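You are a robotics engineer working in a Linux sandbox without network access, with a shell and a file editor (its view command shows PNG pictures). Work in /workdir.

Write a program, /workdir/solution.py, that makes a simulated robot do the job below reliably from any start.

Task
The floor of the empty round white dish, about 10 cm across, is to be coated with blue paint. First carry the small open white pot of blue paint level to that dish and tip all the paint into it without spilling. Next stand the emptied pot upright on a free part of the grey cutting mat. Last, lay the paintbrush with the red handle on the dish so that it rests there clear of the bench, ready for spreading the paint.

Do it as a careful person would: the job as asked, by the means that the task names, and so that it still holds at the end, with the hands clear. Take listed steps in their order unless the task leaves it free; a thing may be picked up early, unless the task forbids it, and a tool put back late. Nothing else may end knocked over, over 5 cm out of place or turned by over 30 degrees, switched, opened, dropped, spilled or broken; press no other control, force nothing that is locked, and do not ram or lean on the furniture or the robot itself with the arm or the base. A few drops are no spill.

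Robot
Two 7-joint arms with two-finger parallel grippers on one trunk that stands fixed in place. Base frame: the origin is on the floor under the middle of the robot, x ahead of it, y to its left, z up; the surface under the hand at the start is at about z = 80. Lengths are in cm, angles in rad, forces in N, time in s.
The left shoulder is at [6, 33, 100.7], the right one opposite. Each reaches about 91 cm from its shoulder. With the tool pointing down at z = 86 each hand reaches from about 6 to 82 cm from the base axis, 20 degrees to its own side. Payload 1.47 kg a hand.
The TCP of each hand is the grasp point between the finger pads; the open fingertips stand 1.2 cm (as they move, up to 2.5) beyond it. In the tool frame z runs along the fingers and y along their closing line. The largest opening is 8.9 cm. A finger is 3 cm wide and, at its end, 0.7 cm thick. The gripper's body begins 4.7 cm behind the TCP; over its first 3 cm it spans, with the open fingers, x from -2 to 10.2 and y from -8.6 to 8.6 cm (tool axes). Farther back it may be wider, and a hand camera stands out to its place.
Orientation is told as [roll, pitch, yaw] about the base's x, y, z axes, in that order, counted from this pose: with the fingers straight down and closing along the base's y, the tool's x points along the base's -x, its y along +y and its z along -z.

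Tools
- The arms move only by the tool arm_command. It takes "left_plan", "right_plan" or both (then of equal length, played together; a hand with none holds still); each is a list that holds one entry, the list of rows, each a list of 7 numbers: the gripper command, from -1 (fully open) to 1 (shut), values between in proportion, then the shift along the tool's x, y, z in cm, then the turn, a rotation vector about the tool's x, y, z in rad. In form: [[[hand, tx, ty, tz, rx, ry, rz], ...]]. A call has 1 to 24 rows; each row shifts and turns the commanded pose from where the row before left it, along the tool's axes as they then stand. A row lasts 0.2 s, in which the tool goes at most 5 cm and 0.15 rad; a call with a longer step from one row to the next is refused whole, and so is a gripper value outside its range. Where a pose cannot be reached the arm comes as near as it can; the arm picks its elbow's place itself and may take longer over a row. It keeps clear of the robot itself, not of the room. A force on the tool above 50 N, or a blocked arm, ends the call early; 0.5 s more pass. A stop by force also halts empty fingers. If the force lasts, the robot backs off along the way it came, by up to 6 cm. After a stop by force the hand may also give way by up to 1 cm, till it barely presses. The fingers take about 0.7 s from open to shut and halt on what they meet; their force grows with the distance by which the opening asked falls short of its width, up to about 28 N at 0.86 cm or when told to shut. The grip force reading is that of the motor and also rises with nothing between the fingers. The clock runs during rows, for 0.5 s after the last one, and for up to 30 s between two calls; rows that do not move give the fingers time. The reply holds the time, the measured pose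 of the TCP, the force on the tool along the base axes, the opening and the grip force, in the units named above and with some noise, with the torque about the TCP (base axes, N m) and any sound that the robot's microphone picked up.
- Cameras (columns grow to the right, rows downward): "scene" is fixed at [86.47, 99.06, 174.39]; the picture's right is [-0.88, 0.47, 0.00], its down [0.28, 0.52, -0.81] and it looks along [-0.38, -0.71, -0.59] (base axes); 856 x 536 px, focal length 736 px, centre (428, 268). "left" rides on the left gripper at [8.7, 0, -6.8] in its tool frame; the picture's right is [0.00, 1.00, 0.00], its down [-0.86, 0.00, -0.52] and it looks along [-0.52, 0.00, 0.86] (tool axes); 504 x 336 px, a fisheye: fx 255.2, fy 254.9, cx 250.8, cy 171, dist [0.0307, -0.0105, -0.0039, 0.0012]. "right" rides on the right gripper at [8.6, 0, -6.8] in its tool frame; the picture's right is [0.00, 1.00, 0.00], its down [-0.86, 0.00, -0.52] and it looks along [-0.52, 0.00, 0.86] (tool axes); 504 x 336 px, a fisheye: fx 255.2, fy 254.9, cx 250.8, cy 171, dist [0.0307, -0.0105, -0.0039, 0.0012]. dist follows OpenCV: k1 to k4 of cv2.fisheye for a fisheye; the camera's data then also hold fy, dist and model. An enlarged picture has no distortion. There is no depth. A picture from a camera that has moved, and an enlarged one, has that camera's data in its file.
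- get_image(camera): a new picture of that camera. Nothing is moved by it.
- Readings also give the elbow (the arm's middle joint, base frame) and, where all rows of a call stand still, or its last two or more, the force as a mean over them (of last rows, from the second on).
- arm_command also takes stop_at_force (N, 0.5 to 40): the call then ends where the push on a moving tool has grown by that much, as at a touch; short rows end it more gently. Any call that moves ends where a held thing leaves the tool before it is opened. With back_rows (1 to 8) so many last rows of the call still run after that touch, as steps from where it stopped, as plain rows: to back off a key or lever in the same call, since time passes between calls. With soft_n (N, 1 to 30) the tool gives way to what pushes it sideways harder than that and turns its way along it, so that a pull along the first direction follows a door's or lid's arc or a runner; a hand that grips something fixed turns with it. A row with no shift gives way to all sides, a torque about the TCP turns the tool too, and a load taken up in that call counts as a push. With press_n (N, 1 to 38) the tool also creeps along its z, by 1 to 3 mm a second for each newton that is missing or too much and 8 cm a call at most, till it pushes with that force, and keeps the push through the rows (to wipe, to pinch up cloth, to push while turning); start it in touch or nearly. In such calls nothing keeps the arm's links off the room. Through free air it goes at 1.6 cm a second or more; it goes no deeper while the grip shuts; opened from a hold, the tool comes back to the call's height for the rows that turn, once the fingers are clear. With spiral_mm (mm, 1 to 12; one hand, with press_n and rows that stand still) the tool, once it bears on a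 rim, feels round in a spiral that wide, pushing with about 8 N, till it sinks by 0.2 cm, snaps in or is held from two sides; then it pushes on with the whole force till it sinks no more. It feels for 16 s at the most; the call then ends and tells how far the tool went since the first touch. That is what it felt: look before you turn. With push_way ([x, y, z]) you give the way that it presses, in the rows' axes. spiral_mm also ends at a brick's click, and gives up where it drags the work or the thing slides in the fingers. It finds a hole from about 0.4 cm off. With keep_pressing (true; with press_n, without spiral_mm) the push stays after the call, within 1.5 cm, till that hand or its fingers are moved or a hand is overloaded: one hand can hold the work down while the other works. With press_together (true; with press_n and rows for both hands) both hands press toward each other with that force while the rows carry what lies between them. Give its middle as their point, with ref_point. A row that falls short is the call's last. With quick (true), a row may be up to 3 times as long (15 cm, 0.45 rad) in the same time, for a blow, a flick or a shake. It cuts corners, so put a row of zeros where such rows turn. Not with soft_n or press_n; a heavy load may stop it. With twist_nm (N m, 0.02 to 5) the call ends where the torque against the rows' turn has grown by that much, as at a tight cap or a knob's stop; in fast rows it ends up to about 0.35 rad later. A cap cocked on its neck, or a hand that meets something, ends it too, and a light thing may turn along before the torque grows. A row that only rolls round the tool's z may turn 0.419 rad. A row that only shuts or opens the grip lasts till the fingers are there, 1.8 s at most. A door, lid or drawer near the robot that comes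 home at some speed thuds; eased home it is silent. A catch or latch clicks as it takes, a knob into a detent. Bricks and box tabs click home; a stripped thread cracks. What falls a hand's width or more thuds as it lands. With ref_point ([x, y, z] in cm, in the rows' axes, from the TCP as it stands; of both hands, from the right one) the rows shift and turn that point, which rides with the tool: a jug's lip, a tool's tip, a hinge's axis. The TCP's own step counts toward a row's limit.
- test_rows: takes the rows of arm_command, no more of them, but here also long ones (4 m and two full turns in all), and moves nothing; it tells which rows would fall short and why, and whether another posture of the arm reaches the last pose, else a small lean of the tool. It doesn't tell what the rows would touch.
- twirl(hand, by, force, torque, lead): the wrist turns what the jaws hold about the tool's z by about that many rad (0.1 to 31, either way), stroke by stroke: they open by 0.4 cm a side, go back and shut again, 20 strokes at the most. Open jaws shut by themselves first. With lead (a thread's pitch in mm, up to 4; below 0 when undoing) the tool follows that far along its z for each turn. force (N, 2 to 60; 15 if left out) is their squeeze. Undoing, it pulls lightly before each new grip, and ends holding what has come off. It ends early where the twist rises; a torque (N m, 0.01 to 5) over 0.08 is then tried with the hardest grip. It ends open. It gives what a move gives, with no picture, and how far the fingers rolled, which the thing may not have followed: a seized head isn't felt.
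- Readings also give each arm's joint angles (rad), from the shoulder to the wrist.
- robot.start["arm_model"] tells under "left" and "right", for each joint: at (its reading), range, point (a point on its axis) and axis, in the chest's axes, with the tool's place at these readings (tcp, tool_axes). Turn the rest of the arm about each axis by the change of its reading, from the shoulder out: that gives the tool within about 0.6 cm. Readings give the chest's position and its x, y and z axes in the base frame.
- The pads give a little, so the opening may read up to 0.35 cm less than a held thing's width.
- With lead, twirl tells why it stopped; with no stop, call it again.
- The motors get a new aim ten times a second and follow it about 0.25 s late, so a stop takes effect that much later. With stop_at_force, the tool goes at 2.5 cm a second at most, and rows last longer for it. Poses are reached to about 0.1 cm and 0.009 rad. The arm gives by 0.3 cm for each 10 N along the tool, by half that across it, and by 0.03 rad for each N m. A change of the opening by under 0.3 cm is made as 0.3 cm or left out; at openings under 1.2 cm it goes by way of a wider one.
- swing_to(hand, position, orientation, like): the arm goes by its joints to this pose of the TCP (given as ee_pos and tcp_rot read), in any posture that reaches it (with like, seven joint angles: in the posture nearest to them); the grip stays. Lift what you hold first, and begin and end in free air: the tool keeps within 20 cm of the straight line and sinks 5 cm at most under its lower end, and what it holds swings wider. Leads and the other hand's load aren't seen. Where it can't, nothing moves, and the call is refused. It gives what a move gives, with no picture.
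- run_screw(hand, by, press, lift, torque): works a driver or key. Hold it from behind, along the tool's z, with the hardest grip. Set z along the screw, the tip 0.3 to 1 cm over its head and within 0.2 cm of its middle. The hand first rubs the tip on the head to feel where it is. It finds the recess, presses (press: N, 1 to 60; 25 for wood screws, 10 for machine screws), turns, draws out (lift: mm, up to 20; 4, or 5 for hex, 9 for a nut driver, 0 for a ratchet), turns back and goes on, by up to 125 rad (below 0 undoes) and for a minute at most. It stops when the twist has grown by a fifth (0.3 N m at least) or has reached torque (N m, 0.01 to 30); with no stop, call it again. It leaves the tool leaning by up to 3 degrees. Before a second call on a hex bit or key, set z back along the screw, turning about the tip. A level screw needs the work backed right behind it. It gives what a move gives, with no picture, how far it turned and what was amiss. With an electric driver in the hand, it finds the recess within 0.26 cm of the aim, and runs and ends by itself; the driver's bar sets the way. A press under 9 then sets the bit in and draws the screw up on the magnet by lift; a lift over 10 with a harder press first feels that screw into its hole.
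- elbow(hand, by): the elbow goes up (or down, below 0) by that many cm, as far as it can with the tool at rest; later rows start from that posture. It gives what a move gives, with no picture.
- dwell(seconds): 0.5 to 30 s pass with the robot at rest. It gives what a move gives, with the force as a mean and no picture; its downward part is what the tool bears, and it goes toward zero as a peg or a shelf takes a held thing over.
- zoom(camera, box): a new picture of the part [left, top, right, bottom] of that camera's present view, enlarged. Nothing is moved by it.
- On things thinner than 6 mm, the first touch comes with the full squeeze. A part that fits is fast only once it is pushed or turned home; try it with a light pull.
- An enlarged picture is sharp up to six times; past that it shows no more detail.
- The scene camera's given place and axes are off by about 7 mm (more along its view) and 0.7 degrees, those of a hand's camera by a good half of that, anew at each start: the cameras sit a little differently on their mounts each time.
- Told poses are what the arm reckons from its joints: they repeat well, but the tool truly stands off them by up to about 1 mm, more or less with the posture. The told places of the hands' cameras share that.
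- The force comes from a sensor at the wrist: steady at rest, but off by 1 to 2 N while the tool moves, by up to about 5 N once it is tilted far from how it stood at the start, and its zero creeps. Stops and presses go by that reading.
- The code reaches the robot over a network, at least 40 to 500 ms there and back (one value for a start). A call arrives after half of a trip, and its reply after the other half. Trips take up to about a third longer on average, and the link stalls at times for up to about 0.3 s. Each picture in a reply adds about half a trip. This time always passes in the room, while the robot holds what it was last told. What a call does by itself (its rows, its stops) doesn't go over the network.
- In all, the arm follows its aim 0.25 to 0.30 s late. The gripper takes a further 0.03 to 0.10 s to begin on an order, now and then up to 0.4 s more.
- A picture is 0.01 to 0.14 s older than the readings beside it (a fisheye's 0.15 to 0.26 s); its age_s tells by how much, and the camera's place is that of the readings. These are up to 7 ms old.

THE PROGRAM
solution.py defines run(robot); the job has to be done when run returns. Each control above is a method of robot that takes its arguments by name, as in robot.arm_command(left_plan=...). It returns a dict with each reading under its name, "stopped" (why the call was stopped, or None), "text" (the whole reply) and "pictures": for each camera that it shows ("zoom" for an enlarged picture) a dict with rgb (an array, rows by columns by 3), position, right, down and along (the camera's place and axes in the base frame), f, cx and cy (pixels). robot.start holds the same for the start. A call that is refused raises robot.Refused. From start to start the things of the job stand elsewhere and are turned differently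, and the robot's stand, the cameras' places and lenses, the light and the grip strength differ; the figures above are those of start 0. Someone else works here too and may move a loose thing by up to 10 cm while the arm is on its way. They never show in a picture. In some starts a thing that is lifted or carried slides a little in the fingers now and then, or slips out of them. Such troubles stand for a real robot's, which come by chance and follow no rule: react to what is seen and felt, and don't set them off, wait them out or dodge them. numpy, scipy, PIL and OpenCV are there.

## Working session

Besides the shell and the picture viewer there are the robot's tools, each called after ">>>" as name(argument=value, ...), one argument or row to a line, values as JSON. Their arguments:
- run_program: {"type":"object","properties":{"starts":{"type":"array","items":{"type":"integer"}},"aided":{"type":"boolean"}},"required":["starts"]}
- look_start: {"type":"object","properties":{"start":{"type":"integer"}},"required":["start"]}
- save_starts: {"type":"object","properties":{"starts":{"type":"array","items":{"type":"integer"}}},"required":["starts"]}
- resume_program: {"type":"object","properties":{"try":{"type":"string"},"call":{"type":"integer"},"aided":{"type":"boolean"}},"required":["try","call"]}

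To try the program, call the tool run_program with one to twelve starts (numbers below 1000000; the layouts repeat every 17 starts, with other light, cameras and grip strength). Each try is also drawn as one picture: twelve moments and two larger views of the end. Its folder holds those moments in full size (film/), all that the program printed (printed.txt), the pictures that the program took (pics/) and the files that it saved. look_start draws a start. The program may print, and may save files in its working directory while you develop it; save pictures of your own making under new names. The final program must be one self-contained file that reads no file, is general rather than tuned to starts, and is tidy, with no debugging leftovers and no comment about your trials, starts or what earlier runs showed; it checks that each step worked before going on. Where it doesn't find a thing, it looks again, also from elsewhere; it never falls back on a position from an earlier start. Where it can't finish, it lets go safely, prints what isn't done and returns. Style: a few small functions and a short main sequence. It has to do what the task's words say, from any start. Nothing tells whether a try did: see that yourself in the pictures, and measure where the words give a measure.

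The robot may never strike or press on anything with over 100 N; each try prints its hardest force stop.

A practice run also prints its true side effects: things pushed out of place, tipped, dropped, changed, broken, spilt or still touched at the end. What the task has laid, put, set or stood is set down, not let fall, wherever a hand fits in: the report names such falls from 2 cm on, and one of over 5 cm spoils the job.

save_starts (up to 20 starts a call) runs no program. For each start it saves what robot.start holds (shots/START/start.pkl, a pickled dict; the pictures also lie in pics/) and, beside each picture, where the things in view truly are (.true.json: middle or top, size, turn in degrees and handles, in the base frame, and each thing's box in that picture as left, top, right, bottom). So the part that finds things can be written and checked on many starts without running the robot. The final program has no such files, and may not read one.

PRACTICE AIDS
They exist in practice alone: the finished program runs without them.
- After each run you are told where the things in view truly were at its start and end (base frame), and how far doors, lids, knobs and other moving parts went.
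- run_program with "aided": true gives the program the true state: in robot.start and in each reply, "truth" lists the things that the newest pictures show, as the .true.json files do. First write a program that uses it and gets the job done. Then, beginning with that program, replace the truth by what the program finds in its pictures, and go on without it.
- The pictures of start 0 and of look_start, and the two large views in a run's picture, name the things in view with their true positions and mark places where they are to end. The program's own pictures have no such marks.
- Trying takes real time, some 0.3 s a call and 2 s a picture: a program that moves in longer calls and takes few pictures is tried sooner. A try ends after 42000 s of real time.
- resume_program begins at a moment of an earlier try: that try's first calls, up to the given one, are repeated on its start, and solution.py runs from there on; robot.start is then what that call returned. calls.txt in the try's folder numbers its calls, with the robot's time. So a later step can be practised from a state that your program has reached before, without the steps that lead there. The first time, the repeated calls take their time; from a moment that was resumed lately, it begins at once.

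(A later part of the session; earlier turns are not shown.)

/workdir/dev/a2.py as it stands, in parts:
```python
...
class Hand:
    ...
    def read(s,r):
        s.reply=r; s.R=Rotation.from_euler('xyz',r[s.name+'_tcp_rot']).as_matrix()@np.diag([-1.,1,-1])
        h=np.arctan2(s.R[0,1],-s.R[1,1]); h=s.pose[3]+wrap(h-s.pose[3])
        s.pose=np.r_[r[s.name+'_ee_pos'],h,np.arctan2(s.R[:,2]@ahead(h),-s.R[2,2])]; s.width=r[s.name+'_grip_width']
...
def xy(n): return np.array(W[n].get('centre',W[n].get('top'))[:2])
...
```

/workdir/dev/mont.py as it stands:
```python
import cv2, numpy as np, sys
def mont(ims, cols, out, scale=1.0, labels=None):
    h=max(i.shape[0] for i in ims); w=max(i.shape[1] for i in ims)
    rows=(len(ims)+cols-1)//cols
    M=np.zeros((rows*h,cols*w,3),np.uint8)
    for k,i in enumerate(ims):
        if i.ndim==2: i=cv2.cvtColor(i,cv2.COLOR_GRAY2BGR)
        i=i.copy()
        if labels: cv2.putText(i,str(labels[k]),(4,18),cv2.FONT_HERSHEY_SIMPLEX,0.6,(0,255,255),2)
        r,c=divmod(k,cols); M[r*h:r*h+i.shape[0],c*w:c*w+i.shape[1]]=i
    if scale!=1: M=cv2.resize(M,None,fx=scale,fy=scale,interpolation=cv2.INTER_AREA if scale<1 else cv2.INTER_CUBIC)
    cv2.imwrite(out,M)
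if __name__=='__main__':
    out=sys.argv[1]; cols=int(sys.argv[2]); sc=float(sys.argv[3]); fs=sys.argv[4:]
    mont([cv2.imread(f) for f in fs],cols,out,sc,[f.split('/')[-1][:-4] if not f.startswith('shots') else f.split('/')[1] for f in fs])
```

>>> run_program(
  starts=[0,1,2,3,5,7,8,9],
  aided=true,
)

```text
start 0: the program ran to its end; ended at 102 s after 65 calls; force stops 0; side effects: none; picture: runs/006_start0/film.png
truly, at the start (base frame, cm): blue paint pot middle [37.5, -29.5, 82.0], turned -106.0 degrees; white dish middle [25.4, 5.4, 81.2], turned 12.0 degrees; cutting mat top [64.0, -5.0, 80.2], turned -90.0 degrees; red paintbrush middle [30.2, 30.6, 80.3], turned 122.0 degrees
truly, at the end (base frame, cm): blue paint pot middle [56.6, -16.3, 82.2], turned -75.0 degrees; white dish middle [25.4, 5.4, 81.2], turned 12.0 degrees; cutting mat top [64.0, -5.0, 80.2], turned -90.0 degrees; red paintbrush middle [30.4, 30.7, 80.3], turned 122.0 degrees; decal middle [69.0, 24.5, 80.1], its own corners [[67.9, 25.9, 80.2], [68.2, 22.9, 80.2], [70.2, 23.1, 80.0], [69.9, 26.1, 80.0]], 100% lying open; decal middle [69.5, 29.5, 80.1], its own corners [[68.7, 31.1, 80.1], [68.3, 28.1, 80.1], [70.3, 27.9, 80.1], [70.7, 30.8, 80.1]], 100% lying open
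truly, parts that move: tweezers leg turns from 4 (shut) to 0 (open) degrees: 4.2 at the start, 4.2 to 4.2 on the way, 4.2 at the end; airbrush power button slides from 0 (shut) to 2 (open) mm: -0 at the start, -0 to -0 on the way, -0 at the end; airbrush trigger slides from 0 (shut) to 4 (open) mm: -0 at the start, -0 to -0 on the way, -0 at the end; mixer power button slides from 0 (shut) to 2 (open) mm: -0 at the start, -0 to -0 on the way, -0 at the end
[(np.float64(0.12), 'r', 90), (np.float64(0.04), 'r', 65), (np.float64(0.13), 'r', 115), (np.float64(0.13), 'r', -90), (np.float64(0.13), 'r', -115)] 0.3
  held gripped 20.2 [-0.6 -0.   0.5] tilt 0 lean 55 w 4.9
SHORT [ 0.59 -1.11  0.01 -0.03  0.01] clock: 32.2
left_ee_pos: [30.01, 54.99, 112.01]
left_tcp_rot: [0.002, -0.002, 2.314]
left_force: [-0
  held dish7 32.2 [-1.1 -0.   0.4] tilt 3 lean 55 w 4.82
  held tilt0.5 39.8 [-1.3  0.   0.4] tilt 23 lean 27 w 4.82
  held righted 60.3 [-1.4  0.  -0.7] tilt 16 lean 55 w 4.82
set 0.5499999999999972 [-0.3, 0.2, 0.5]
MOVED released blue paint pot [56.1, -15.9, 82.8] [56.6, -16.3, 82.2] -79.0 -75.0 hand [ 56.97 -16.95  92.57]
touch 82.53 [-0.7, 0.3, 1.6]
  held bgripped 100.4 [ 0.  -0.1  2.8] tilt 45 lean 0 w 0.0
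STOP 101.4 stopped in row 2 (left hand): the held thing left the tool; the commanded pose is now the measured one [-0.1, 0.3, -0.5] [30.19 30.55 83.18 -1.02  0.  ] 0.0

start 1: the program ran to its end; ended at 70 s after 35 calls; force stops 0; side effects: none; picture: runs/006_start1/film.png
truly, at the start (base frame, cm): blue paint pot middle [37.4, -23.5, 82.0], turned -49.0 degrees; white dish middle [50.1, -3.2, 81.2], turned 179.0 degrees; cutting mat top [74.0, 0.0, 80.2], turned -90.0 degrees; red paintbrush middle [47.9, 44.7, 80.3], turned 171.0 degrees
truly, at the end (base frame, cm): blue paint pot middle [65.7, 13.5, 82.2], turned -16.0 degrees; white dish middle [50.1, -3.2, 81.2], turned 179.0 degrees; cutting mat top [74.0, 0.0, 80.2], turned -90.0 degrees; red paintbrush middle [47.9, 44.7, 80.3], turned 171.0 degrees; model torpedo middle [77.2, 3.2, 80.6], turned -77.0 degrees; model torpedo middle [80.0, -2.3, 80.6], turned -165.0 degrees; decal middle [79.0, 29.5, 80.1], its own corners [[77.9, 30.9, 80.2], [78.2, 27.9, 80.2], [80.2, 28.1, 80.0], [79.9, 31.1, 80.0]], 100% lying open; wooden stirring stick middle [88.7, 18.8, 80.3], turned -83.0 degrees; steel rule middle [73.5, -10.0, 80.2], turned -90.0 degrees; part holder middle [90.7, 20.2, 84.0], turned -81.0 degrees; decal middle [79.5, 34.5, 80.1], its own corners [[78.7, 36.1, 80.1], [78.3, 33.1, 80.1], [80.3, 32.9, 80.1], [80.7, 35.8, 80.1]], 100% lying open; holder arm middle [92.4, 20.3, 88.4], turned to 0.0 degrees (shut -100.0, open 100.0); blue paintbrush middle [97.6, 16.5, 80.3], turned 83.0 degrees; holder clip middle [97.8, 21.3, 89.0], turned to -0.0 degrees (shut 0.0, open 26.0); model submarine middle [88.5, 36.5, 84.7], turned -90.0 degrees; lilac tape roll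 middle [98.2, 1.5, 81.8], turned -70.0 degrees
truly, parts that move: tweezers leg turns from 4 (shut) to 0 (open) degrees: 4.2 at the start, 4.2 to 4.2 on the way, 4.2 at the end; holder arm turns from -100 (shut) to 100 (open) degrees: 0 at the start, 0 to 0 on the way, 0 at the end; holder clip turns from 0 (shut) to 26 (open) degrees: -0 at the start, -0 to -0 on the way, -0 at the end
[(np.float64(0.51), 'l', -90), (np.float64(0.84), 'l', -65), (np.float64(0.17), 'l', 90), (np.float64(0.57), 'l', 65), (np.float64(0.36), 'r', 90), (np.float64(0.09), 'r', 65), (np.float64(0.27), 'r', 115), (np.float64(0.31), 'r', -90), (np.float64(0.22), 'r', -115)] 0.3
  held gripped 21.5 [-0.6  0.   0.5] tilt 0 lean 55 w 4.85
  held tilt2.0 54.3 [-0.3  0.  -0. ] tilt 122 lean -60 w 4.85
  held righted 64.4 [-0.6  0.1 -0.4] tilt 5 lean 55 w 4.85
STOP 69.2 stopped in row 14 (left hand): the held thing left the tool; the commanded pose is now the measured one [-0.1, -0.2, 0.2] [66.84 12.08 86.93 -1.55  0.96] 3.99
  held lost 69.2 [-4.7  1.1  1.5] tilt 0 lean 55 w 3.99

start 2: the program ran to its end; ended at 124 s after 79 calls; force stops 0; side effects: none; picture: runs/006_start2/film.png
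truly, at the start (base frame, cm): blue paint pot middle [47.0, -24.9, 82.0], turned 105.0 degrees; white dish middle [30.9, -11.9, 81.2], turned -138.0 degrees; cutting mat top [69.0, 0.0, 80.2], turned -90.0 degrees; red paintbrush middle [41.3, 16.2, 80.3], turned 77.0 degrees
truly, at the end (base frame, cm): blue paint pot middle [62.0, -12.0, 82.2], turned 119.0 degrees; white dish middle [30.9, -11.9, 81.2], turned -138.0 degrees; cutting mat top [69.0, 0.0, 80.2], turned -90.0 degrees; red paintbrush middle [31.0, -11.9, 82.7], turned 41.0 degrees
truly, parts that move: airbrush trigger slides from 0 (shut) to 4 (open) mm: -0 at the start, -0 to -0 on the way, -0 at the end; tweezers leg turns from 4 (shut) to 0 (open) degrees: 4.2 at the start, 4.2 to 4.2 on the way, 4.2 at the end; airbrush power button slides from 0 (shut) to 2 (open) mm: -0 at the start, -0 to -0 on the way, -0 at the end
[(np.float64(0.42), 'r', 90), (np.float64(0.43), 'r', 65), (np.float64(0.21), 'r', 115), (np.float64(0.36), 'r', -90), (np.float64(0.35), 'r', -65), (np.float64(0.35), 'r', -115)] 0.3
  held gripped 17.4 [-0.7 -0.   0.5] tilt 0 lean 55 w 4.9
set 0.030000000000001137 [1.0, -2.3, 0.0]
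touch 82.52 [0.1, 0.1, 0.3]
  held bgripped 96.0 [0.  0.  2.5] tilt 1 lean 0 w 0.68
lay 2.4099999999999966 [0.1, 0.3, 0.4]

start 3: the program crashed; ended at 75 s after 46 calls; force stops 0; side effects: none; picture: runs/006_start3/film.png
truly, at the start (base frame, cm): blue paint pot middle [34.7, -3.3, 82.0], turned 68.0 degrees; white dish middle [36.6, 13.3, 81.2], turned 26.0 degrees; cutting mat top [74.0, 5.0, 80.2], turned -90.0 degrees; red paintbrush middle [42.5, 29.2, 80.3], turned 116.0 degrees
truly, at the end (base frame, cm): blue paint pot middle [67.1, -6.9, 82.2], turned 51.0 degrees; white dish middle [36.6, 13.3, 81.2], turned 26.0 degrees; cutting mat top [74.0, 5.0, 80.2], turned -90.0 degrees; red paintbrush middle [42.5, 29.2, 80.3], turned 116.0 degrees; steel rule middle [73.5, -5.0, 80.2], turned -90.0 degrees; lilac tape piece middle [71.2, -23.1, 80.7], its own corners [[69.0, -21.4, 81.3], [69.1, -25.0, 81.2], [73.6, -24.8, 80.6], [73.4, -21.2, 80.6]], 100% lying open; model torpedo middle [80.0, 2.7, 80.6], turned -165.0 degrees; model torpedo middle [77.2, 8.2, 80.6], turned -77.0 degrees; lilac tape piece middle [71.3, -28.0, 80.7], its own corners [[69.3, -26.1, 81.2], [69.0, -29.7, 81.3], [73.5, -30.0, 80.6], [73.7, -26.4, 80.6]], 100% lying open; tweezers leg middle [86.1, -10.9, 80.7], turned to 4.2 degrees (shut 4.0, open 0.0); steel tweezers middle [86.1, -11.0, 80.3], turned -97.0 degrees; lilac tape piece middle [71.1, -32.8, 80.7], its own corners [[68.9, -31.1, 81.3], [69.0, -34.7, 81.3], [73.5, -34.5, 80.6], [73.3, -30.9, 80.6]], 100% lying open; white tile top [78.5, -27.8, 80.6], turned -90.0 degrees; yellow tape strip middle [85.8, -23.8, 80.7], its own corners [[87.4, -24.0, 81.0], [87.4, -23.4, 81.0],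 [84.1, -23.6, 80.6], [84.1, -24.2, 80.6]], 100% lying open; yellow tape strip middle [85.9, -26.8, 80.7], its own corners [[87.5, -27.2, 81.0], [87.5, -26.6, 81.0], [84.2, -26.4, 80.6], [84.2, -27.0, 80.6]], 100% lying open; airbrush trigger middle [81.0, -40.8, 94.3], slid to -0.0 (shut 0.0, open 0.4)
truly, parts that move: tweezers leg turns from 4 (shut) to 0 (open) degrees: 4.2 at the start, 4.2 to 4.2 on the way, 4.2 at the end; airbrush trigger slides from 0 (shut) to 4 (open) mm: -0 at the start, -0 to -0 on the way, -0 at the end
[(np.float64(0.47), 'l', -90), (np.float64(0.47), 'l', -115), (np.float64(0.46), 'l', 90), (np.float64(0.34), 'l', 65), (np.float64(0.43), 'l', 115), (np.float64(0.47), 'r', 90), (np.float64(0.49), 'r', 65), (np.float64(0.39), 'r', 115), (np.float64(0.42), 'r', -90), (np.float64(0.35), 'r', -65), (np.float64(0.34), 'r', -115)] 0.3
  test right 12 right hand would fall short: row 6 (row 6: the arm would meet the other arm; short by 0.5 cm and 0.157 rad; another posture of the arm reaches the last pose)
  held gripped 19.1 [-0.6 -0.   0.5] tilt 0 lean 55 w 4.96
SHORT [ 0.37 -0.27 -1.6   0.    0.16] clock: 45.3
left_ee_pos: [29.98, 55.0, 112.01]
left_tcp_rot: [0.0, -0.003, 2.313]
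left_force: [0.0, 
SHORT [-1.68  1.08 -0.07  0.   -1.84] clock: 50.7
left_ee_pos: [29.98, 55.0, 112.01]
left_tcp_rot: [0.0, -0.003, 2.313]
left_force: [-0.1,
set -0.010000000000005116 [0.3, -0.1, 0.8]
Traceback (most recent call last):
  File "solution.py", line 157, in run
    if h2 is not h: park(h)
                    ~~~~^^^
  File "solution.py", line 108, in park
    h.swing(h.at([30,55*h.side],112,-h.side*1.57,0))
    ~~~~~~~^^^^^^^^^^^^^^^^^^^^^^^^^^^^^^^^^^^^^^^^^
  File "solution.py", line 57, in swing
    s.read(s.robot.swing_to(hand=s.name,position=pose[:3].tolist(),orientation=[0,float(pose[4]),float(wrap(pose[3]+np.pi))],like=q.tolist()))
           ~~~~~~~~~~~~~~~~^^^^^^^^^^^^^^^^^^^^^^^^^^^^^^^^^^^^^^^^^^^^^^^^^^^^^^^^^^^^^^^^^^^^^^^^^^^^^^^^^^^^^^^^^^^^^^^^^^^^^^^^^^^^^^^^^^
Refused: it found no way there; nothing moved

start 5: the program ran to its end; ended at 118 s after 64 calls; force stops 0; side effects: none; picture: runs/006_start5/film.png
truly, at the start (base frame, cm): blue paint pot middle [34.9, -11.9, 82.0], turned -43.0 degrees; white dish middle [33.9, 20.7, 81.2], turned -36.0 degrees; cutting mat top [69.0, 0.0, 80.2], turned -90.0 degrees; red paintbrush middle [38.3, 40.9, 80.3], turned -14.0 degrees
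truly, at the end (base frame, cm): blue paint pot middle [61.9, 12.6, 82.2], turned 12.0 degrees; white dish middle [33.9, 20.7, 81.2], turned -36.0 degrees; cutting mat top [69.0, 0.0, 80.2], turned -90.0 degrees; red paintbrush middle [34.5, 23.7, 82.8], turned -47.0 degrees; decal middle [74.0, 29.5, 80.1], its own corners [[72.9, 30.9, 80.2], [73.2, 27.9, 80.2], [75.2, 28.1, 80.0], [74.9, 31.1, 80.0]], 100% lying open; model torpedo middle [72.2, 3.2, 80.6], turned -77.0 degrees; decal middle [74.5, 34.5, 80.1], its own corners [[73.7, 36.1, 80.1], [73.3, 33.1, 80.1], [75.3, 32.9, 80.1], [75.7, 35.8, 80.1]], 100% lying open
truly, parts that move: holder arm turns from -100 (shut) to 100 (open) degrees: 0 at the start, 0 to 0 on the way, 0 at the end; holder clip turns from 0 (shut) to 26 (open) degrees: -0 at the start, -0 to -0 on the way, -0 at the end; tweezers leg turns from 4 (shut) to 0 (open) degrees: 4.2 at the start, 4.2 to 4.2 on the way, 4.2 at the end
[(np.float64(0.44), 'l', -90), (np.float64(0.44), 'l', -65), (np.float64(0.44), 'l', -115), (np.float64(0.4), 'l', 90), (np.float64(0.4), 'l', 65), (np.float64(0.4), 'l', 115), (np.float64(0.08), 'r', 90), (np.float64(0.04), 'r', 65), (np.float64(0.09), 'r', 115), (np.float64(0.04), 'r', -90), (np.float64(0.04), 'r', -65), (np.float64(0.04), 'r', -115)] 0.3
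  held gripped 24.6 [-0.7 -0.   0.5] tilt 0 lean 55 w 4.87
  held tilt2.0 56.8 [-0.5 -0.1 -0.1] tilt 117 lean -60 w 4.85
set -0.23000000000000398 [0.0, 0.5, -1.1]
touch 82.52 [0.2, -0.2, 0.2]
  held bgripped 110.5 [-0.   0.1  2.6] tilt 2 lean 0 w 0.65
STOP 116.6 stopped in row 12 (left hand): the held thing left the tool; the commanded pose is now the measured one [-0.2, 0.6, -0.2] [33.98 21.13 87.29 -0.88 -0.  ] 0.0
  held lost 116.6 [-1.7 -2.   4.5] tilt 45 lean 0 w 0.0

start 7: the program ran to its end; ended at 92 s after 63 calls; force stops 0; side effects: none; picture: runs/006_start7/film.png
truly, at the start (base frame, cm): blue paint pot middle [44.7, -19.7, 82.0], turned -166.0 degrees; white dish middle [32.1, -15.8, 81.2], turned -46.0 degrees; cutting mat top [69.0, -5.0, 80.2], turned -90.0 degrees; red paintbrush middle [45.7, 14.6, 80.3], turned 52.0 degrees
truly, at the end (base frame, cm): blue paint pot middle [62.0, -17.0, 82.2], turned 171.0 degrees; white dish middle [32.1, -15.8, 81.2], turned -46.0 degrees; cutting mat top [69.0, -5.0, 80.2], turned -90.0 degrees; red paintbrush middle [45.8, 14.6, 80.3], turned 53.0 degrees; model torpedo middle [72.2, -1.8, 80.6], turned -77.0 degrees; model torpedo middle [75.0, -7.3, 80.6], turned -165.0 degrees; steel rule middle [68.5, -15.0, 80.2], turned -90.0 degrees; wooden stirring stick middle [83.7, 13.8, 80.3], turned -83.0 degrees; part holder middle [85.7, 15.2, 84.0], turned -81.0 degrees; holder arm middle [87.4, 15.3, 88.4], turned to 0.0 degrees (shut -100.0, open 100.0)
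truly, parts that move: tweezers leg turns from 4 (shut) to 0 (open) degrees: 4.2 at the start, 4.2 to 4.2 on the way, 4.2 at the end; airbrush trigger slides from 0 (shut) to 4 (open) mm: -0 at the start, -0 to -0 on the way, -0 at the end; holder arm turns from -100 (shut) to 100 (open) degrees: 0 at the start, 0 to 0 on the way, 0 at the end
[(np.float64(0.31), 'l', -90), (np.float64(0.23), 'l', 90), (np.float64(0.44), 'r', 90), (np.float64(0.38), 'r', 115), (np.float64(0.38), 'r', -90)] 0.2
  held gripped 20.4 [-0.6  0.   0.5] tilt 0 lean 55 w 4.96
set 0.010000000000005116 [0.7, -1.4, 1.4]
touch 82.54 [-0.2, 0.1, 0.2]
  held bgripped 89.7 [-0.1  0.   2.8] tilt 45 lean 0 w 0.0
STOP 91.1 stopped in row 4 (left hand): the held thing left the tool; the commanded pose is now the measured one [0.1, 0.3, -0.4] [45.74 14.58 85.13 -2.23 -0.  ] 0.0
  held lost 91.1 [-0.  -0.   4.8] tilt 45 lean 0 w 0.0

start 8: the program crashed; ended at 56 s after 30 calls; force stops 0; side effects: blue pot tipped; blue pot is still touched; picture: runs/006_start8/film.png
truly, at the start (base frame, cm): blue paint pot middle [29.4, -31.7, 82.0], turned -155.0 degrees; white dish middle [27.9, -9.0, 81.2], turned -112.0 degrees; cutting mat top [64.0, 0.0, 80.2], turned -90.0 degrees; red paintbrush middle [34.3, 41.3, 80.3], turned -145.0 degrees
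truly, at the end (base frame, cm): blue paint pot middle [29.2, -8.3, 85.7], turned 104.0 degrees; white dish middle [27.9, -9.0, 81.2], turned -112.0 degrees; cutting mat top [64.0, 0.0, 80.2], turned -90.0 degrees; red paintbrush middle [34.3, 41.3, 80.3], turned -145.0 degrees; steel rule middle [63.5, -10.0, 80.2], turned -90.0 degrees; lilac tape piece middle [61.2, -28.1, 80.7], its own corners [[59.0, -26.4, 81.3], [59.1, -30.0, 81.2], [63.6, -29.8, 80.6], [63.4, -26.2, 80.6]], 100% lying open; model torpedo middle [67.2, 3.2, 80.6], turned -77.0 degrees; lilac tape piece middle [61.3, -33.0, 80.7], its own corners [[59.3, -31.1, 81.2], [59.0, -34.7, 81.3], [63.5, -35.0, 80.6], [63.7, -31.4, 80.6]], 100% lying open; model torpedo middle [70.0, -2.3, 80.6], turned -165.0 degrees; lilac tape piece middle [61.1, -37.8, 80.7], its own corners [[58.9, -36.1, 81.3], [59.0, -39.7, 81.3], [63.5, -39.5, 80.6], [63.3, -35.9, 80.6]], 100% lying open
truly, parts that move: airbrush trigger slides from 0 (shut) to 4 (open) mm: -0 at the start, -0 to -0 on the way, -0 at the end
[(np.float64(0.42), 'l', -65), (np.float64(0.03), 'l', 65), (np.float64(0.12), 'r', 90), (np.float64(0.12), 'r', 65), (np.float64(0.14), 'r', 115), (np.float64(0.09), 'r', -115)] 0.3
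  test left 12 left hand would fall short: row 6, 7 (row 6: the arm would meet the other arm; short by 1.2 cm and 0.349 rad; another posture of the arm reaches the last pose)
  held gripped 23.7 [-0.6  0.   0.5] tilt 0 lean 55 w 4.91
SHORT [ 0.78  0.37 -1.69 -0.    0.34] clock: 51.4
left_ee_pos: [28.46, -8.75, 85.74]
left_tcp_rot: [0.0, -0.702, 0.477]
left_force: [0.2, 
Traceback (most recent call last):
  File "solution.py", line 145, in run
    if h.play([pour_pose(xy(DISH),hp,t) for t in np.linspace(a,0,21)[1:]]): h.look('lost'); return
       ~~~~~~^^^^^^^^^^^^^^^^^^^^^^^^^^^^^^^^^^^^^^^^^^^^^^^^^^^^^^^^^^^^^
  File "solution.py", line 75, in play
    s.read(s.robot.arm_command(**{s.name+'_plan':[s.rows(path[i:i+24])]},**kw))
           ~~~~~~~~~~~~~~~~~~~^^^^^^^^^^^^^^^^^^^^^^^^^^^^^^^^^^^^^^^^^^^^^^^^
Refused: row 1 steps farther than a row can; nothing moved

start 9: the program ran to its end; ended at 86 s after 65 calls; force stops 0; side effects: none; picture: runs/006_start9/film.png
truly, at the start (base frame, cm): blue paint pot middle [29.4, -10.1, 82.0], turned -129.0 degrees; white dish middle [42.9, -6.8, 81.2], turned 120.0 degrees; cutting mat top [69.0, 5.0, 80.2], turned -90.0 degrees; red paintbrush middle [47.7, 25.5, 80.3], turned -98.0 degrees
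truly, at the end (base frame, cm): blue paint pot middle [62.0, 17.0, 82.2], turned -87.0 degrees; white dish middle [42.9, -6.8, 81.2], turned 120.0 degrees; cutting mat top [69.0, 5.0, 80.2], turned -90.0 degrees; red paintbrush middle [43.5, -7.2, 82.8], turned -131.0 degrees; steel rule middle [68.5, -5.0, 80.2], turned -90.0 degrees; lilac tape piece middle [66.2, -23.1, 80.7], its own corners [[64.0, -21.4, 81.3], [64.1, -25.0, 81.2], [68.6, -24.8, 80.6], [68.4, -21.2, 80.6]], 100% lying open; lilac tape piece middle [66.3, -28.0, 80.7], its own corners [[64.3, -26.1, 81.2], [64.0, -29.7, 81.3], [68.5, -30.0, 80.6], [68.7, -26.4, 80.6]], 100% lying open; model torpedo middle [72.2, 8.2, 80.6], turned -77.0 degrees; model torpedo middle [75.0, 2.7, 80.6], turned -165.0 degrees; lilac tape piece middle [66.1, -32.8, 80.7], its own corners [[63.9, -31.1, 81.3], [64.0, -34.7, 81.3], [68.5, -34.5, 80.6], [68.3, -30.9, 80.6]], 100% lying open; white tile top [73.5, -27.8, 80.6], turned -90.0 degrees; tweezers leg middle [81.1, -10.9, 80.7], turned to 4.2 degrees (shut 4.0, open 0.0); steel tweezers middle [81.1, -11.0, 80.3], turned -97.0 degrees; yellow tape strip middle [80.8, -23.8, 80.7], its own corners [[82.4, -24.0, 81.0], [82.4, -23.4, 81.0], [79.1, -23.6, 80.6], [79.1, -24.2, 80.6]], 100% lying open; yellow tape strip middle [80.9, -26.8, 80.7], its own corners [[82.5, -27.2, 81.0], [82.5, -26.6, 81.0], [79.2, -26.4, 80.6], [79.2, -27.0, 80.6]], 100% lying open
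truly, parts that move: tweezers leg turns from 4 (shut) to 0 (open) degrees: 4.2 at the start, 4.2 to 4.2 on the way, 4.2 at the end; holder arm turns from -100 (shut) to 100 (open) degrees: 0 at the start, 0 to 0 on the way, 0 at the end; holder clip turns from 0 (shut) to 26 (open) degrees: -0 at the start, -0 to -0 on the way, -0 at the end
[(np.float64(0.63), 'l', -65), (np.float64(0.44), 'l', 90), (np.float64(0.09), 'l', 65), (np.float64(0.29), 'l', 115), (np.float64(0.36), 'r', 90), (np.float64(0.02), 'r', 65), (np.float64(0.27), 'r', 115), (np.float64(0.19), 'r', -90), (np.float64(0.14), 'r', -65), (np.float64(0.22), 'r', -115)] 0.3
  held gripped 15.4 [-0.6  0.   0.5] tilt 0 lean 55 w 4.87
set 0.01999999999999602 [0.4, -1.1, 0.5]
touch 82.53 [0.1, -0.3, 0.4]
  held bgripped 77.8 [-0.  -0.   2.5] tilt 1 lean 0 w 0.66
STOP 85.8 stopped in row 3 (left hand): the held thing left the tool; the commanded pose is now the measured one [0.3, -0.1, 0.2] [42.94 -6.71 87.31 -2.35  0.  ] 0.0
  held lost 85.8 [-0.1 -0.7  4.5] tilt 90 lean 0 w 0.0
```

```bash
cd /workdir; cat > dev/data.py <<'E'
import json,glob,cv2,numpy as np,pickle,os
def load(f):
    c=json.load(open(f[:-4]+'.json')); c={k:(np.array(v) if isinstance(v,list) else v) for k,v in c.items()}
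    c['rgb']=cv2.imread(f)[...,::-1].copy(); c['file']=f; return c
def run_pics(d):
    L=json.load(open(d+'/log.json')); fs=[f for f in sorted(glob.glob(d+'/pics/*.png')) if not os.path.basename(f).startswith('000')]
    for e,f in zip(L,fs): e['file']=f
    return L
def start_pics():
    for d in sorted(glob.glob('shots/*'),key=lambda s:int(s.split('/')[1])):
        T={}
        for c in ('scene','left','right'):
            for o in json.load(open(f'{d}/pics/000_{c}.true.json'))['things']: T[o['name']]=o
        yield int(d.split('/')[1]),{c:load(f'{d}/pics/000_{c}.png') for c in ('scene','left','right')},T
E
python3 - <<'E'
import sys; sys.path.insert(0,'dev')
from data import *; from mont import mont
ims=[];lb=[]
for d,tags in (('runs/006_start0',['high','dish7','righted','overmat','released']),('runs/006_start2',['brush100','brush90','blifted','bleft']),('runs/006_start1',['lost']),('runs/006_start5',['boverdish','lost']),('runs/006_start9',['lost'])):
    L=run_pics(d)
    for t in tags:
        for e in L:
            if e['tag']==t and e['cam']!='scene': ims.append(cv2.imread(e['file'])); lb.append(d[-2:]+t); break
mont(ims,4,'view/a.png',0.85,lb)
E
```

```text
(no output)
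```

View /workdir/view/a.png

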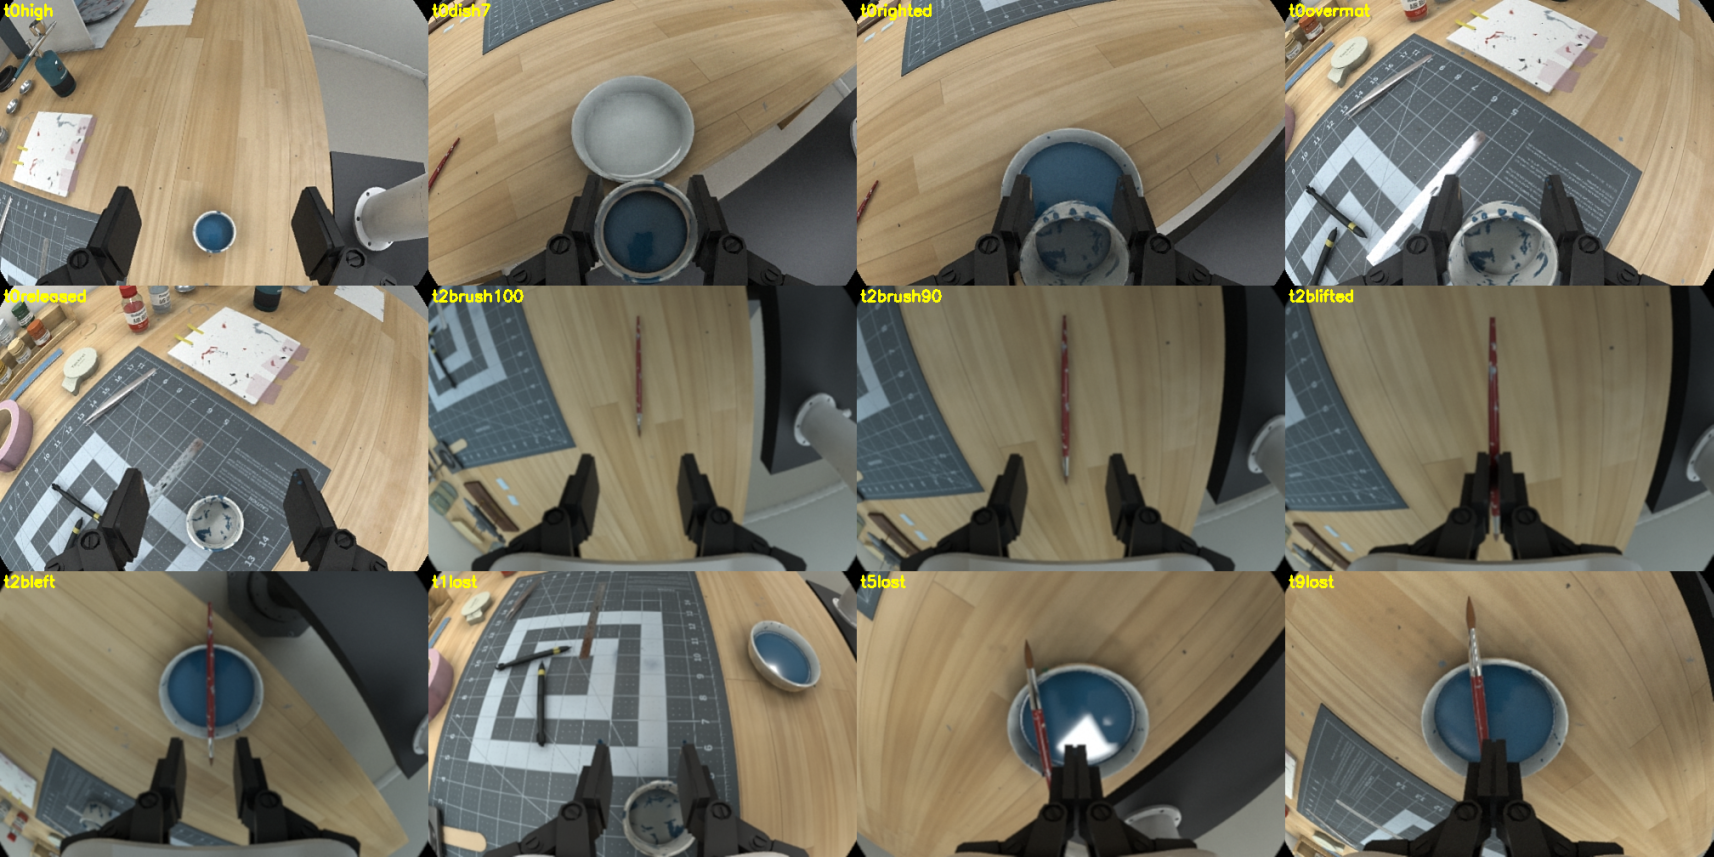

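```bash
cd /workdir; cat > dev/p0.py <<'E'
import sys; sys.path.insert(0,'dev')
from data import *
from mont import mont
def project(pic,P):
    d=P-pic['position']; x,y,z=d@pic['right'],d@pic['down'],d@pic['along']
    if 'dist' not in pic:
        k=1/np.maximum(z,1e-3); return pic['cx']+pic['f']*x*k,pic['cy']+pic['f']*y*k
    r=np.hypot(x,y)+1e-9; a=np.minimum(np.arctan2(r,z),1.5); k=a*np.polyval([*pic['dist'][::-1],1],a*a)/r
    return pic['cx']+pic['f']*x*k,pic['cy']+pic['fy']*y*k
def tones(pic):
    L=np.log(pic['rgb'].astype('f')+4); s=L[::4,::4].reshape(-1,3); s=s[s[:,1]>np.log(45)]
    w=s[:,0]-s[:,2]; lo,hi=np.percentile(w,[72,92]); return L-np.median(s[(w>=lo)&(w<=hi)],0),np.median(s[(w>=lo)&(w<=hi)],0)
def samp(pic,L,P):
    u,v=project(pic,np.array(P,float).reshape(-1,1,3)); o=cv2.remap(L,u.astype('f')-.5,v.astype('f')-.5,cv2.INTER_LINEAR,borderValue=(np.nan,)*3); return o.reshape(-1,3)
np.set_printoptions(precision=2,suppress=True,linewidth=200)
S={}
for s,pics,T in start_pics():
  for c,pic in pics.items():
    L,ref=tones(pic); f=lambda o:np.array([o[:,2]-o[:,0],o[:,0]-o[:,1],o[:,1]]).T
    S.setdefault('ref',[]).append(f(ref[None])[0])
    rng=np.random.default_rng(0); J=lambda r:np.c_[rng.uniform(-r,r,(60,2)),np.zeros(60)]
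    b=T['red paintbrush']; m=np.array(T['cutting mat']['top'])
    for n,P in (('paint',np.array(T['blue paint pot']['centre'])+[0,0,1]+J(.7)),('dish',np.array(T['white dish']['centre'])+J(2)),('mat',m+[-7,-12,0]+J(3)),('band',m+[-6,2,0]+J(.6)),('wood',m+[-22,0,0]+J(9)*[1,3,0])):
        o=f(samp(pic,L,P)); o=o[~np.isnan(o[:,0])]
        if len(o)>30:
            S.setdefault(n,[]).append(np.median(o,0))
            if n=='wood': S.setdefault('woodhi',[]).append(np.percentile(o,75,0))
    o=f(samp(pic,L,np.array(b['centre'])+J(1.5)*1)); o=o[~np.isnan(o[:,0])]
    if len(o)>30: S.setdefault('brush',[]).append(o[np.argsort(o[:,1])[-4]])
for n,v in S.items(): v=np.array(v); print(n,len(v),'cool',np.percentile(v[:,0],[0,10,50,90,100]),'red',np.percentile(v[:,1],[0,10,50,90,100]),'lum',np.percentile(v[:,2],[0,10,50,90,100]))
E
python3 dev/p0.py
```

```text
ref 51 cool [-0.56 -0.53 -0.46 -0.34 -0.32] red [0.08 0.12 0.16 0.19 0.21] lum [4.61 4.83 4.98 5.09 5.16]
paint 51 cool [0.15 0.34 1.11 1.29 1.36] red [-0.78 -0.74 -0.61 -0.14 -0.05] lum [-0.94 -0.82 -0.65 -0.13  0.27]
dish 51 cool [0.38 0.41 0.47 0.49 0.51] red [-0.21 -0.2  -0.19 -0.16 -0.15] lum [-0.07  0.17  0.25  0.32  0.48]
mat 51 cool [0.5  0.51 0.57 0.6  0.62] red [-0.28 -0.25 -0.24 -0.23 -0.22] lum [-0.69 -0.63 -0.46 -0.35 -0.29]
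band 51 cool [0.34 0.48 0.55 0.58 0.6 ] red [-0.25 -0.24 -0.22 -0.21 -0.12] lum [-1.42 -0.62 -0.37 -0.07  0.19]
wood 51 cool [-0.03  0.01  0.06  0.09  0.1 ] red [-0.04 -0.04 -0.02 -0.01  0.  ] lum [-0.1  -0.06  0.    0.04  0.07]
woodhi 51 cool [0.   0.04 0.1  0.19 0.46] red [-0.03 -0.02 -0.01  0.01  0.01] lum [-0.03 -0.02  0.06  0.11  0.12]
brush 51 cool [-0.98 -0.51 -0.33 -0.15 -0.02] red [0.   0.22 0.41 0.57 0.69] lum [-1.55 -1.13 -0.91 -0.65  0.05]
```

```bash
cd /workdir; cat > dev/see.py <<'E'
class View:
    """A picture whose colours are log ratios to the wood of the bench."""

    def __init__(self, picture):
        self.camera = picture
        self.eye = np.array(picture["position"])
        logs = np.log(picture["rgb"].astype(np.float32) + 4)
        lit = logs[::4, ::4][logs[::4, ::4, 1] > np.log(45)]
        warmth = lit[:, 0] - lit[:, 2]
        low, high = np.percentile(warmth, [78, 94])
        red, green, blue = (logs - np.median(lit[(warmth >= low) & (warmth <= high)], 0)).transpose(2, 0, 1)
        black = (np.maximum(red, blue) < -0.75) & (np.abs(blue - red - 0.45) < 0.4)
        black = cv2.morphologyEx(black.astype(np.uint8), cv2.MORPH_OPEN, np.ones((11, 11)))
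        seen = 1 - cv2.dilate(black, np.ones((5, 5)))
        self.tones = np.dstack([blue - red, red - green, blue, seen]).astype(np.float32)

    def sample(self, points):
        """Coolness, redness, paleness and visibility at a 2-D array of points in the base frame."""
        c = self.camera
        x, y, z = np.moveaxis((points - self.eye) @ np.array([c["right"], c["down"], c["along"]]).T, -1, 0)
        scale = 1 / np.maximum(z, 1e-3)
        if "dist" in c:
            off = np.hypot(x, y) + 1e-9
            angle = np.minimum(np.arctan2(off, z), 1.5)
            scale = angle * np.polyval([*c["dist"][::-1], 1], angle ** 2) / off
        u, v = c["cx"] - 0.5 + c["f"] * x * scale, c["cy"] - 0.5 + c.get("fy", c["f"]) * y * scale
        tones = cv2.remap(self.tones, u.astype(np.float32), v.astype(np.float32), cv2.INTER_LINEAR)
        return (*np.moveaxis(tones[..., :3], -1, 0), tones[..., 3] > 0.99)


def grid(area, z, step):
    """Points of a level plane over area = (x0, y0, x1, y1)."""
    x, y = np.meshgrid(np.arange(area[0], area[2], step), np.arange(area[1], area[3], step))
    return np.dstack([x, y, np.full_like(x, z)])


def around(xy, half):
    return xy[0] - half, xy[1] - half, xy[0] + half, xy[1] + half


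def ring(inner, outer, step):
    """A kernel that averages over a ring, and the direction of each of its cells."""
    n = int(outer / step) + 1
    y, x = np.mgrid[-n:n + 1, -n:n + 1] * step
    cells = (np.hypot(x, y) >= inner) & (np.hypot(x, y) <= outer)
    return cells / cells.sum(), np.arctan2(y, x)


def spread(image, kernel):
    return cv2.filter2D(image.astype(np.float32), -1, kernel, borderType=cv2.BORDER_CONSTANT)


def ramp(value, low, high):
    return np.clip((value - low) / (high - low), 0, 1)


def find_round(view, radius, z, area, step):
    """Centre and score of the best match of a white-rimmed vessel whose rim lies at height z."""
    points = grid(np.add(area, np.array([-1, -1, 1, 1]) * (radius + 3)), z, step)
    cool, _, pale, seen = view.sample(points)
    gy, gx = np.gradient(cv2.GaussianBlur(pale, (0, 0), 0.8), step)
    weight = cv2.erode(seen.astype(np.uint8), np.ones((5, 5))) / (np.hypot(gx, gy) + 0.25)
    circle, angle = ring(radius - 0.7 * step, radius + 0.7 * step, step)
    rim = -spread(gx * weight, circle * np.cos(angle)) - spread(gy * weight, circle * np.sin(angle))
    rim /= np.maximum(spread(seen, circle), 0.6)
    vessel = seen * np.maximum(ramp(cool, 0.15, 0.3) * ramp(pale, -0.05, 0.2), ramp(cool, 0.7, 0.9))
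    inside, outside = ring(0, radius, step)[0], ring(radius + 1.2, radius + 2.6, step)[0]
    body = spread(vessel, inside) / np.maximum(spread(seen, inside), 0.6) - spread(vessel, outside)
    score = (rim + body) / 2
    margin = int((radius + 3) / step)
    score, points = score[margin:-margin, margin:-margin], points[margin:-margin, margin:-margin]
    best = np.unravel_index(score.argmax(), score.shape)
    return points[best][:2], float(score[best]), rim[margin:-margin, margin:-margin][best]
E
cat > dev/t_round.py <<'E'
import sys; sys.path.insert(0,'dev')
from data import *
exec(open('dev/see.py').read())
np.set_printoptions(precision=2,suppress=True,linewidth=200)
AREA=(15,-62,66,62)
import time; t0=time.time()
for s,pics,T in start_pics():
    out=[]
    for n,R,z in (('blue paint pot',2.5,84),('white dish',4.95,82.5)):
        for c,pic in pics.items():
            p,sc,rim=find_round(View(pic),R,z,AREA,0.2); e=np.linalg.norm(p-T[n]['centre'][:2])
            out.append(f'{e:5.1f} {sc:.2f} {rim:.2f}'+('*' if e>2.5 else ' '))
    print(f'{s:2}','|'.join(out))
print(time.time()-t0)
S={}
for d in sorted(glob.glob('runs/006*')+['runs/004_start15']):
    for e in run_pics(d):
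        for n,R,H,tags in (('blue paint pot',2.5,2,'high pot12 pot5 pot0 released leaving'),('white dish',4.95,1.3,'dish7 dish0 tilt0.5 righted boverdish bleft')):
            if e['tag'] in tags.split():
                c=np.array(e['all'][n]['centre']); p,sc,rim=find_round(View(load(e['file'])),R,c[2]+H,around(c,12),0.1)
                S.setdefault(e['tag'],[]).append(f'{np.linalg.norm(p-c[:2]):4.1f} {sc:.2f} {rim:.2f}')
for k,v in S.items(): print(f'{k:9}','|'.join(v[:11]))
E
python3 dev/t_round.py
```

```text
 0  39.9 0.55 0.54*| 38.6 0.56 0.36*|  0.2 0.61 0.30 |  2.0 0.82 0.71 |  0.5 0.89 0.79 |  0.4 0.80 0.74 
 1  30.0 0.52 0.44*|  3.4 0.48 0.35*|  0.5 0.52 0.12 |  1.3 0.84 0.75 |  0.6 0.83 0.67 |  0.8 0.77 0.55 
 2  21.9 0.54 0.42*| 39.3 0.66 0.42*|  0.5 0.48 0.17 |  1.5 0.68 0.52 |  0.6 0.79 0.75 |  0.1 0.86 0.74 
 3  20.3 0.60 0.59*| 28.8 0.72 0.55*|  0.6 0.68 0.46 |  0.7 0.68 0.68 |  0.4 0.90 0.79 |  0.7 0.88 0.76 
 4   3.1 0.53 0.44*|  1.4 0.56 0.26 |  0.6 0.70 0.51 |  1.2 0.85 0.73 |  0.6 0.85 0.77 |  0.2 0.84 0.82 
 5  30.8 0.53 0.48*| 33.1 0.52 0.42*|  0.2 0.63 0.35 |  2.3 0.75 0.63 |  0.7 0.87 0.75 |  0.3 0.88 0.77 
 6  28.0 0.51 0.43*|  3.0 0.51 0.45*|  0.5 0.66 0.42 |  1.0 0.84 0.75 |  0.2 0.87 0.74 |  1.0 0.87 0.76 
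 7  11.0 0.56 0.50*|  0.4 0.50 0.27 |  0.4 0.51 0.17 |  0.8 0.79 0.68 |  0.3 0.85 0.75 |  0.1 0.87 0.75 
 8  26.2 0.59 0.55*| 24.6 0.46 0.41*|  0.2 0.61 0.31 |  1.6 0.81 0.71 |  0.6 0.85 0.72 |  0.4 0.88 0.79 
 9  18.6 0.61 0.54*| 55.7 0.68 0.45*|  0.9 0.70 0.51 |  3.4 0.60 0.39*|  0.5 0.88 0.76 |  0.9 0.87 0.73 
10  20.5 0.53 0.43*| 27.9 0.48 0.32*|  0.6 0.63 0.37 |  0.6 0.82 0.75 |  0.5 0.83 0.68 |  0.4 0.84 0.72 
11   0.4 0.58 0.38 |  2.9 0.60 0.51*| 43.2 0.70 0.55*|  0.6 0.75 0.74 |  0.2 0.85 0.76 |  0.3 0.89 0.78 
12  12.0 0.60 0.52*| 19.2 0.49 0.39*|  0.4 0.63 0.48 |  3.3 0.80 0.75*|  0.8 0.84 0.69 |  0.5 0.85 0.75 
13  17.8 0.61 0.49*|  0.5 0.52 0.26 | 22.7 0.53 0.44*|  1.5 0.72 0.72 |  0.2 0.80 0.71 |  0.1 0.85 0.76 
14  27.9 0.60 0.57*| 26.4 0.72 0.52*|  0.2 0.55 0.18 |  2.7 0.69 0.53*|  0.3 0.88 0.77 |  0.7 0.89 0.79 
15   1.6 0.52 0.40 |  1.0 0.62 0.39 | 34.1 0.57 0.39*|  1.8 0.84 0.69 |  0.4 0.84 0.72 |  0.2 0.86 0.73 
16   3.0 0.53 0.50*| 21.8 0.58 0.43*|  0.4 0.66 0.45 |  2.1 0.88 0.79 |  0.5 0.86 0.71 |  0.7 0.88 0.77 
9.817045211791992
high       0.4 0.77 0.71| 0.2 0.89 0.84| 0.2 0.85 0.79| 0.0 0.83 0.76| 0.7 0.82 0.78| 0.4 0.85 0.82| 0.3 0.85 0.80| 0.2 0.82 0.71| 0.4 0.83 0.79
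pot12      0.2 0.89 0.87| 0.2 0.89 0.83| 0.2 0.85 0.81| 0.1 0.85 0.80| 0.7 0.80 0.76| 0.4 0.84 0.81| 0.3 0.88 0.82| 0.2 0.82 0.71| 0.4 0.82 0.78
pot5       0.3 0.67 0.64| 0.3 0.79 0.73| 0.2 0.76 0.72| 0.1 0.82 0.77| 0.8 0.69 0.66| 0.3 0.75 0.73| 0.3 0.80 0.74| 0.3 0.69 0.53| 0.4 0.70 0.73
pot0       0.3 0.61 0.45| 0.2 0.88 0.89| 0.2 0.79 0.78| 0.1 0.84 0.80| 0.8 0.78 0.81| 0.3 0.61 0.49| 0.3 0.89 0.84| 0.2 0.66 0.44| 0.4 0.80 0.88
dish7      0.3 0.57 0.35| 0.2 0.86 0.83| 0.4 0.78 0.74| 0.2 0.79 0.79| 0.7 0.80 0.83| 0.5 0.67 0.55| 0.3 0.82 0.80| 0.3 0.72 0.58| 0.5 0.85 0.81
dish0      0.2 0.58 0.42| 0.3 0.61 0.53| 0.4 0.79 0.75| 0.2 0.45 0.38| 0.7 0.48 0.38| 0.4 0.66 0.60| 0.3 0.51 0.33| 0.4 0.54 0.38| 0.5 0.61 0.52
tilt0.5    0.4 0.56 0.38| 0.3 0.71 0.67| 0.3 0.64 0.61| 0.2 0.54 0.51| 0.7 0.61 0.57| 0.5 0.64 0.53| 0.2 0.59 0.50| 0.3 0.54 0.41| 0.4 0.59 0.59
righted    0.1 0.48 0.49| 0.3 0.56 0.53| 0.3 0.56 0.49| 0.2 0.38 0.40| 9.7 0.40 0.25| 0.5 0.52 0.48| 0.2 0.42 0.34| 0.6 0.44 0.46
released   0.3 0.45 0.57| 0.2 0.62 0.77| 0.1 0.49 0.71| 0.7 0.46 0.69| 0.3 0.51 0.76| 0.3 0.50 0.68| 0.4 0.50 0.69
leaving    0.4 0.46 0.67| 0.4 0.47 0.61|10.1 0.43 0.33| 0.7 0.41 0.62| 0.6 0.47 0.77| 0.2 0.47 0.65| 0.4 0.46 0.70
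boverdish  0.2 0.53 0.40| 0.2 0.53 0.40| 0.2 0.48 0.30| 0.2 0.49 0.30| 0.5 0.77 0.80
bleft      0.2 0.71 0.68| 0.2 0.69 0.63
```

```bash
cd /workdir; python3 - <<'E'
import sys; sys.path.insert(0,'dev')
from data import *; from mont import mont
exec(open('dev/see.py').read())
ims=[];lb=[]
for d,t,n,H in (('runs/004_start15','pot0','blue paint pot',2),('runs/004_start15','dish7','white dish',1.3),('runs/006_start3','righted','white dish',1.3),('runs/006_start2','leaving','blue paint pot',2),('runs/006_start2','boverdish','white dish',1.3)):
    e=[e for e in run_pics(d) if e['tag']==t][0]; v=View(load(e['file'])); c=np.array(e['all'][n]['centre'])
    cool,red,pale,seen=v.sample(grid(around(c,8),c[2]+H,0.05))
    g=lambda a:np.clip(a*127+127,0,255).astype('uint8')
    im=cv2.cvtColor(g(pale),cv2.COLOR_GRAY2BGR); im[~seen,2]=200; ims.append(im); lb.append(t)
    ims.append(g(cool-0.3)); lb.append('')
mont(ims[::2]+ims[1::2],5,'view/a.png',0.9)
E
```

```text
(no output)
```

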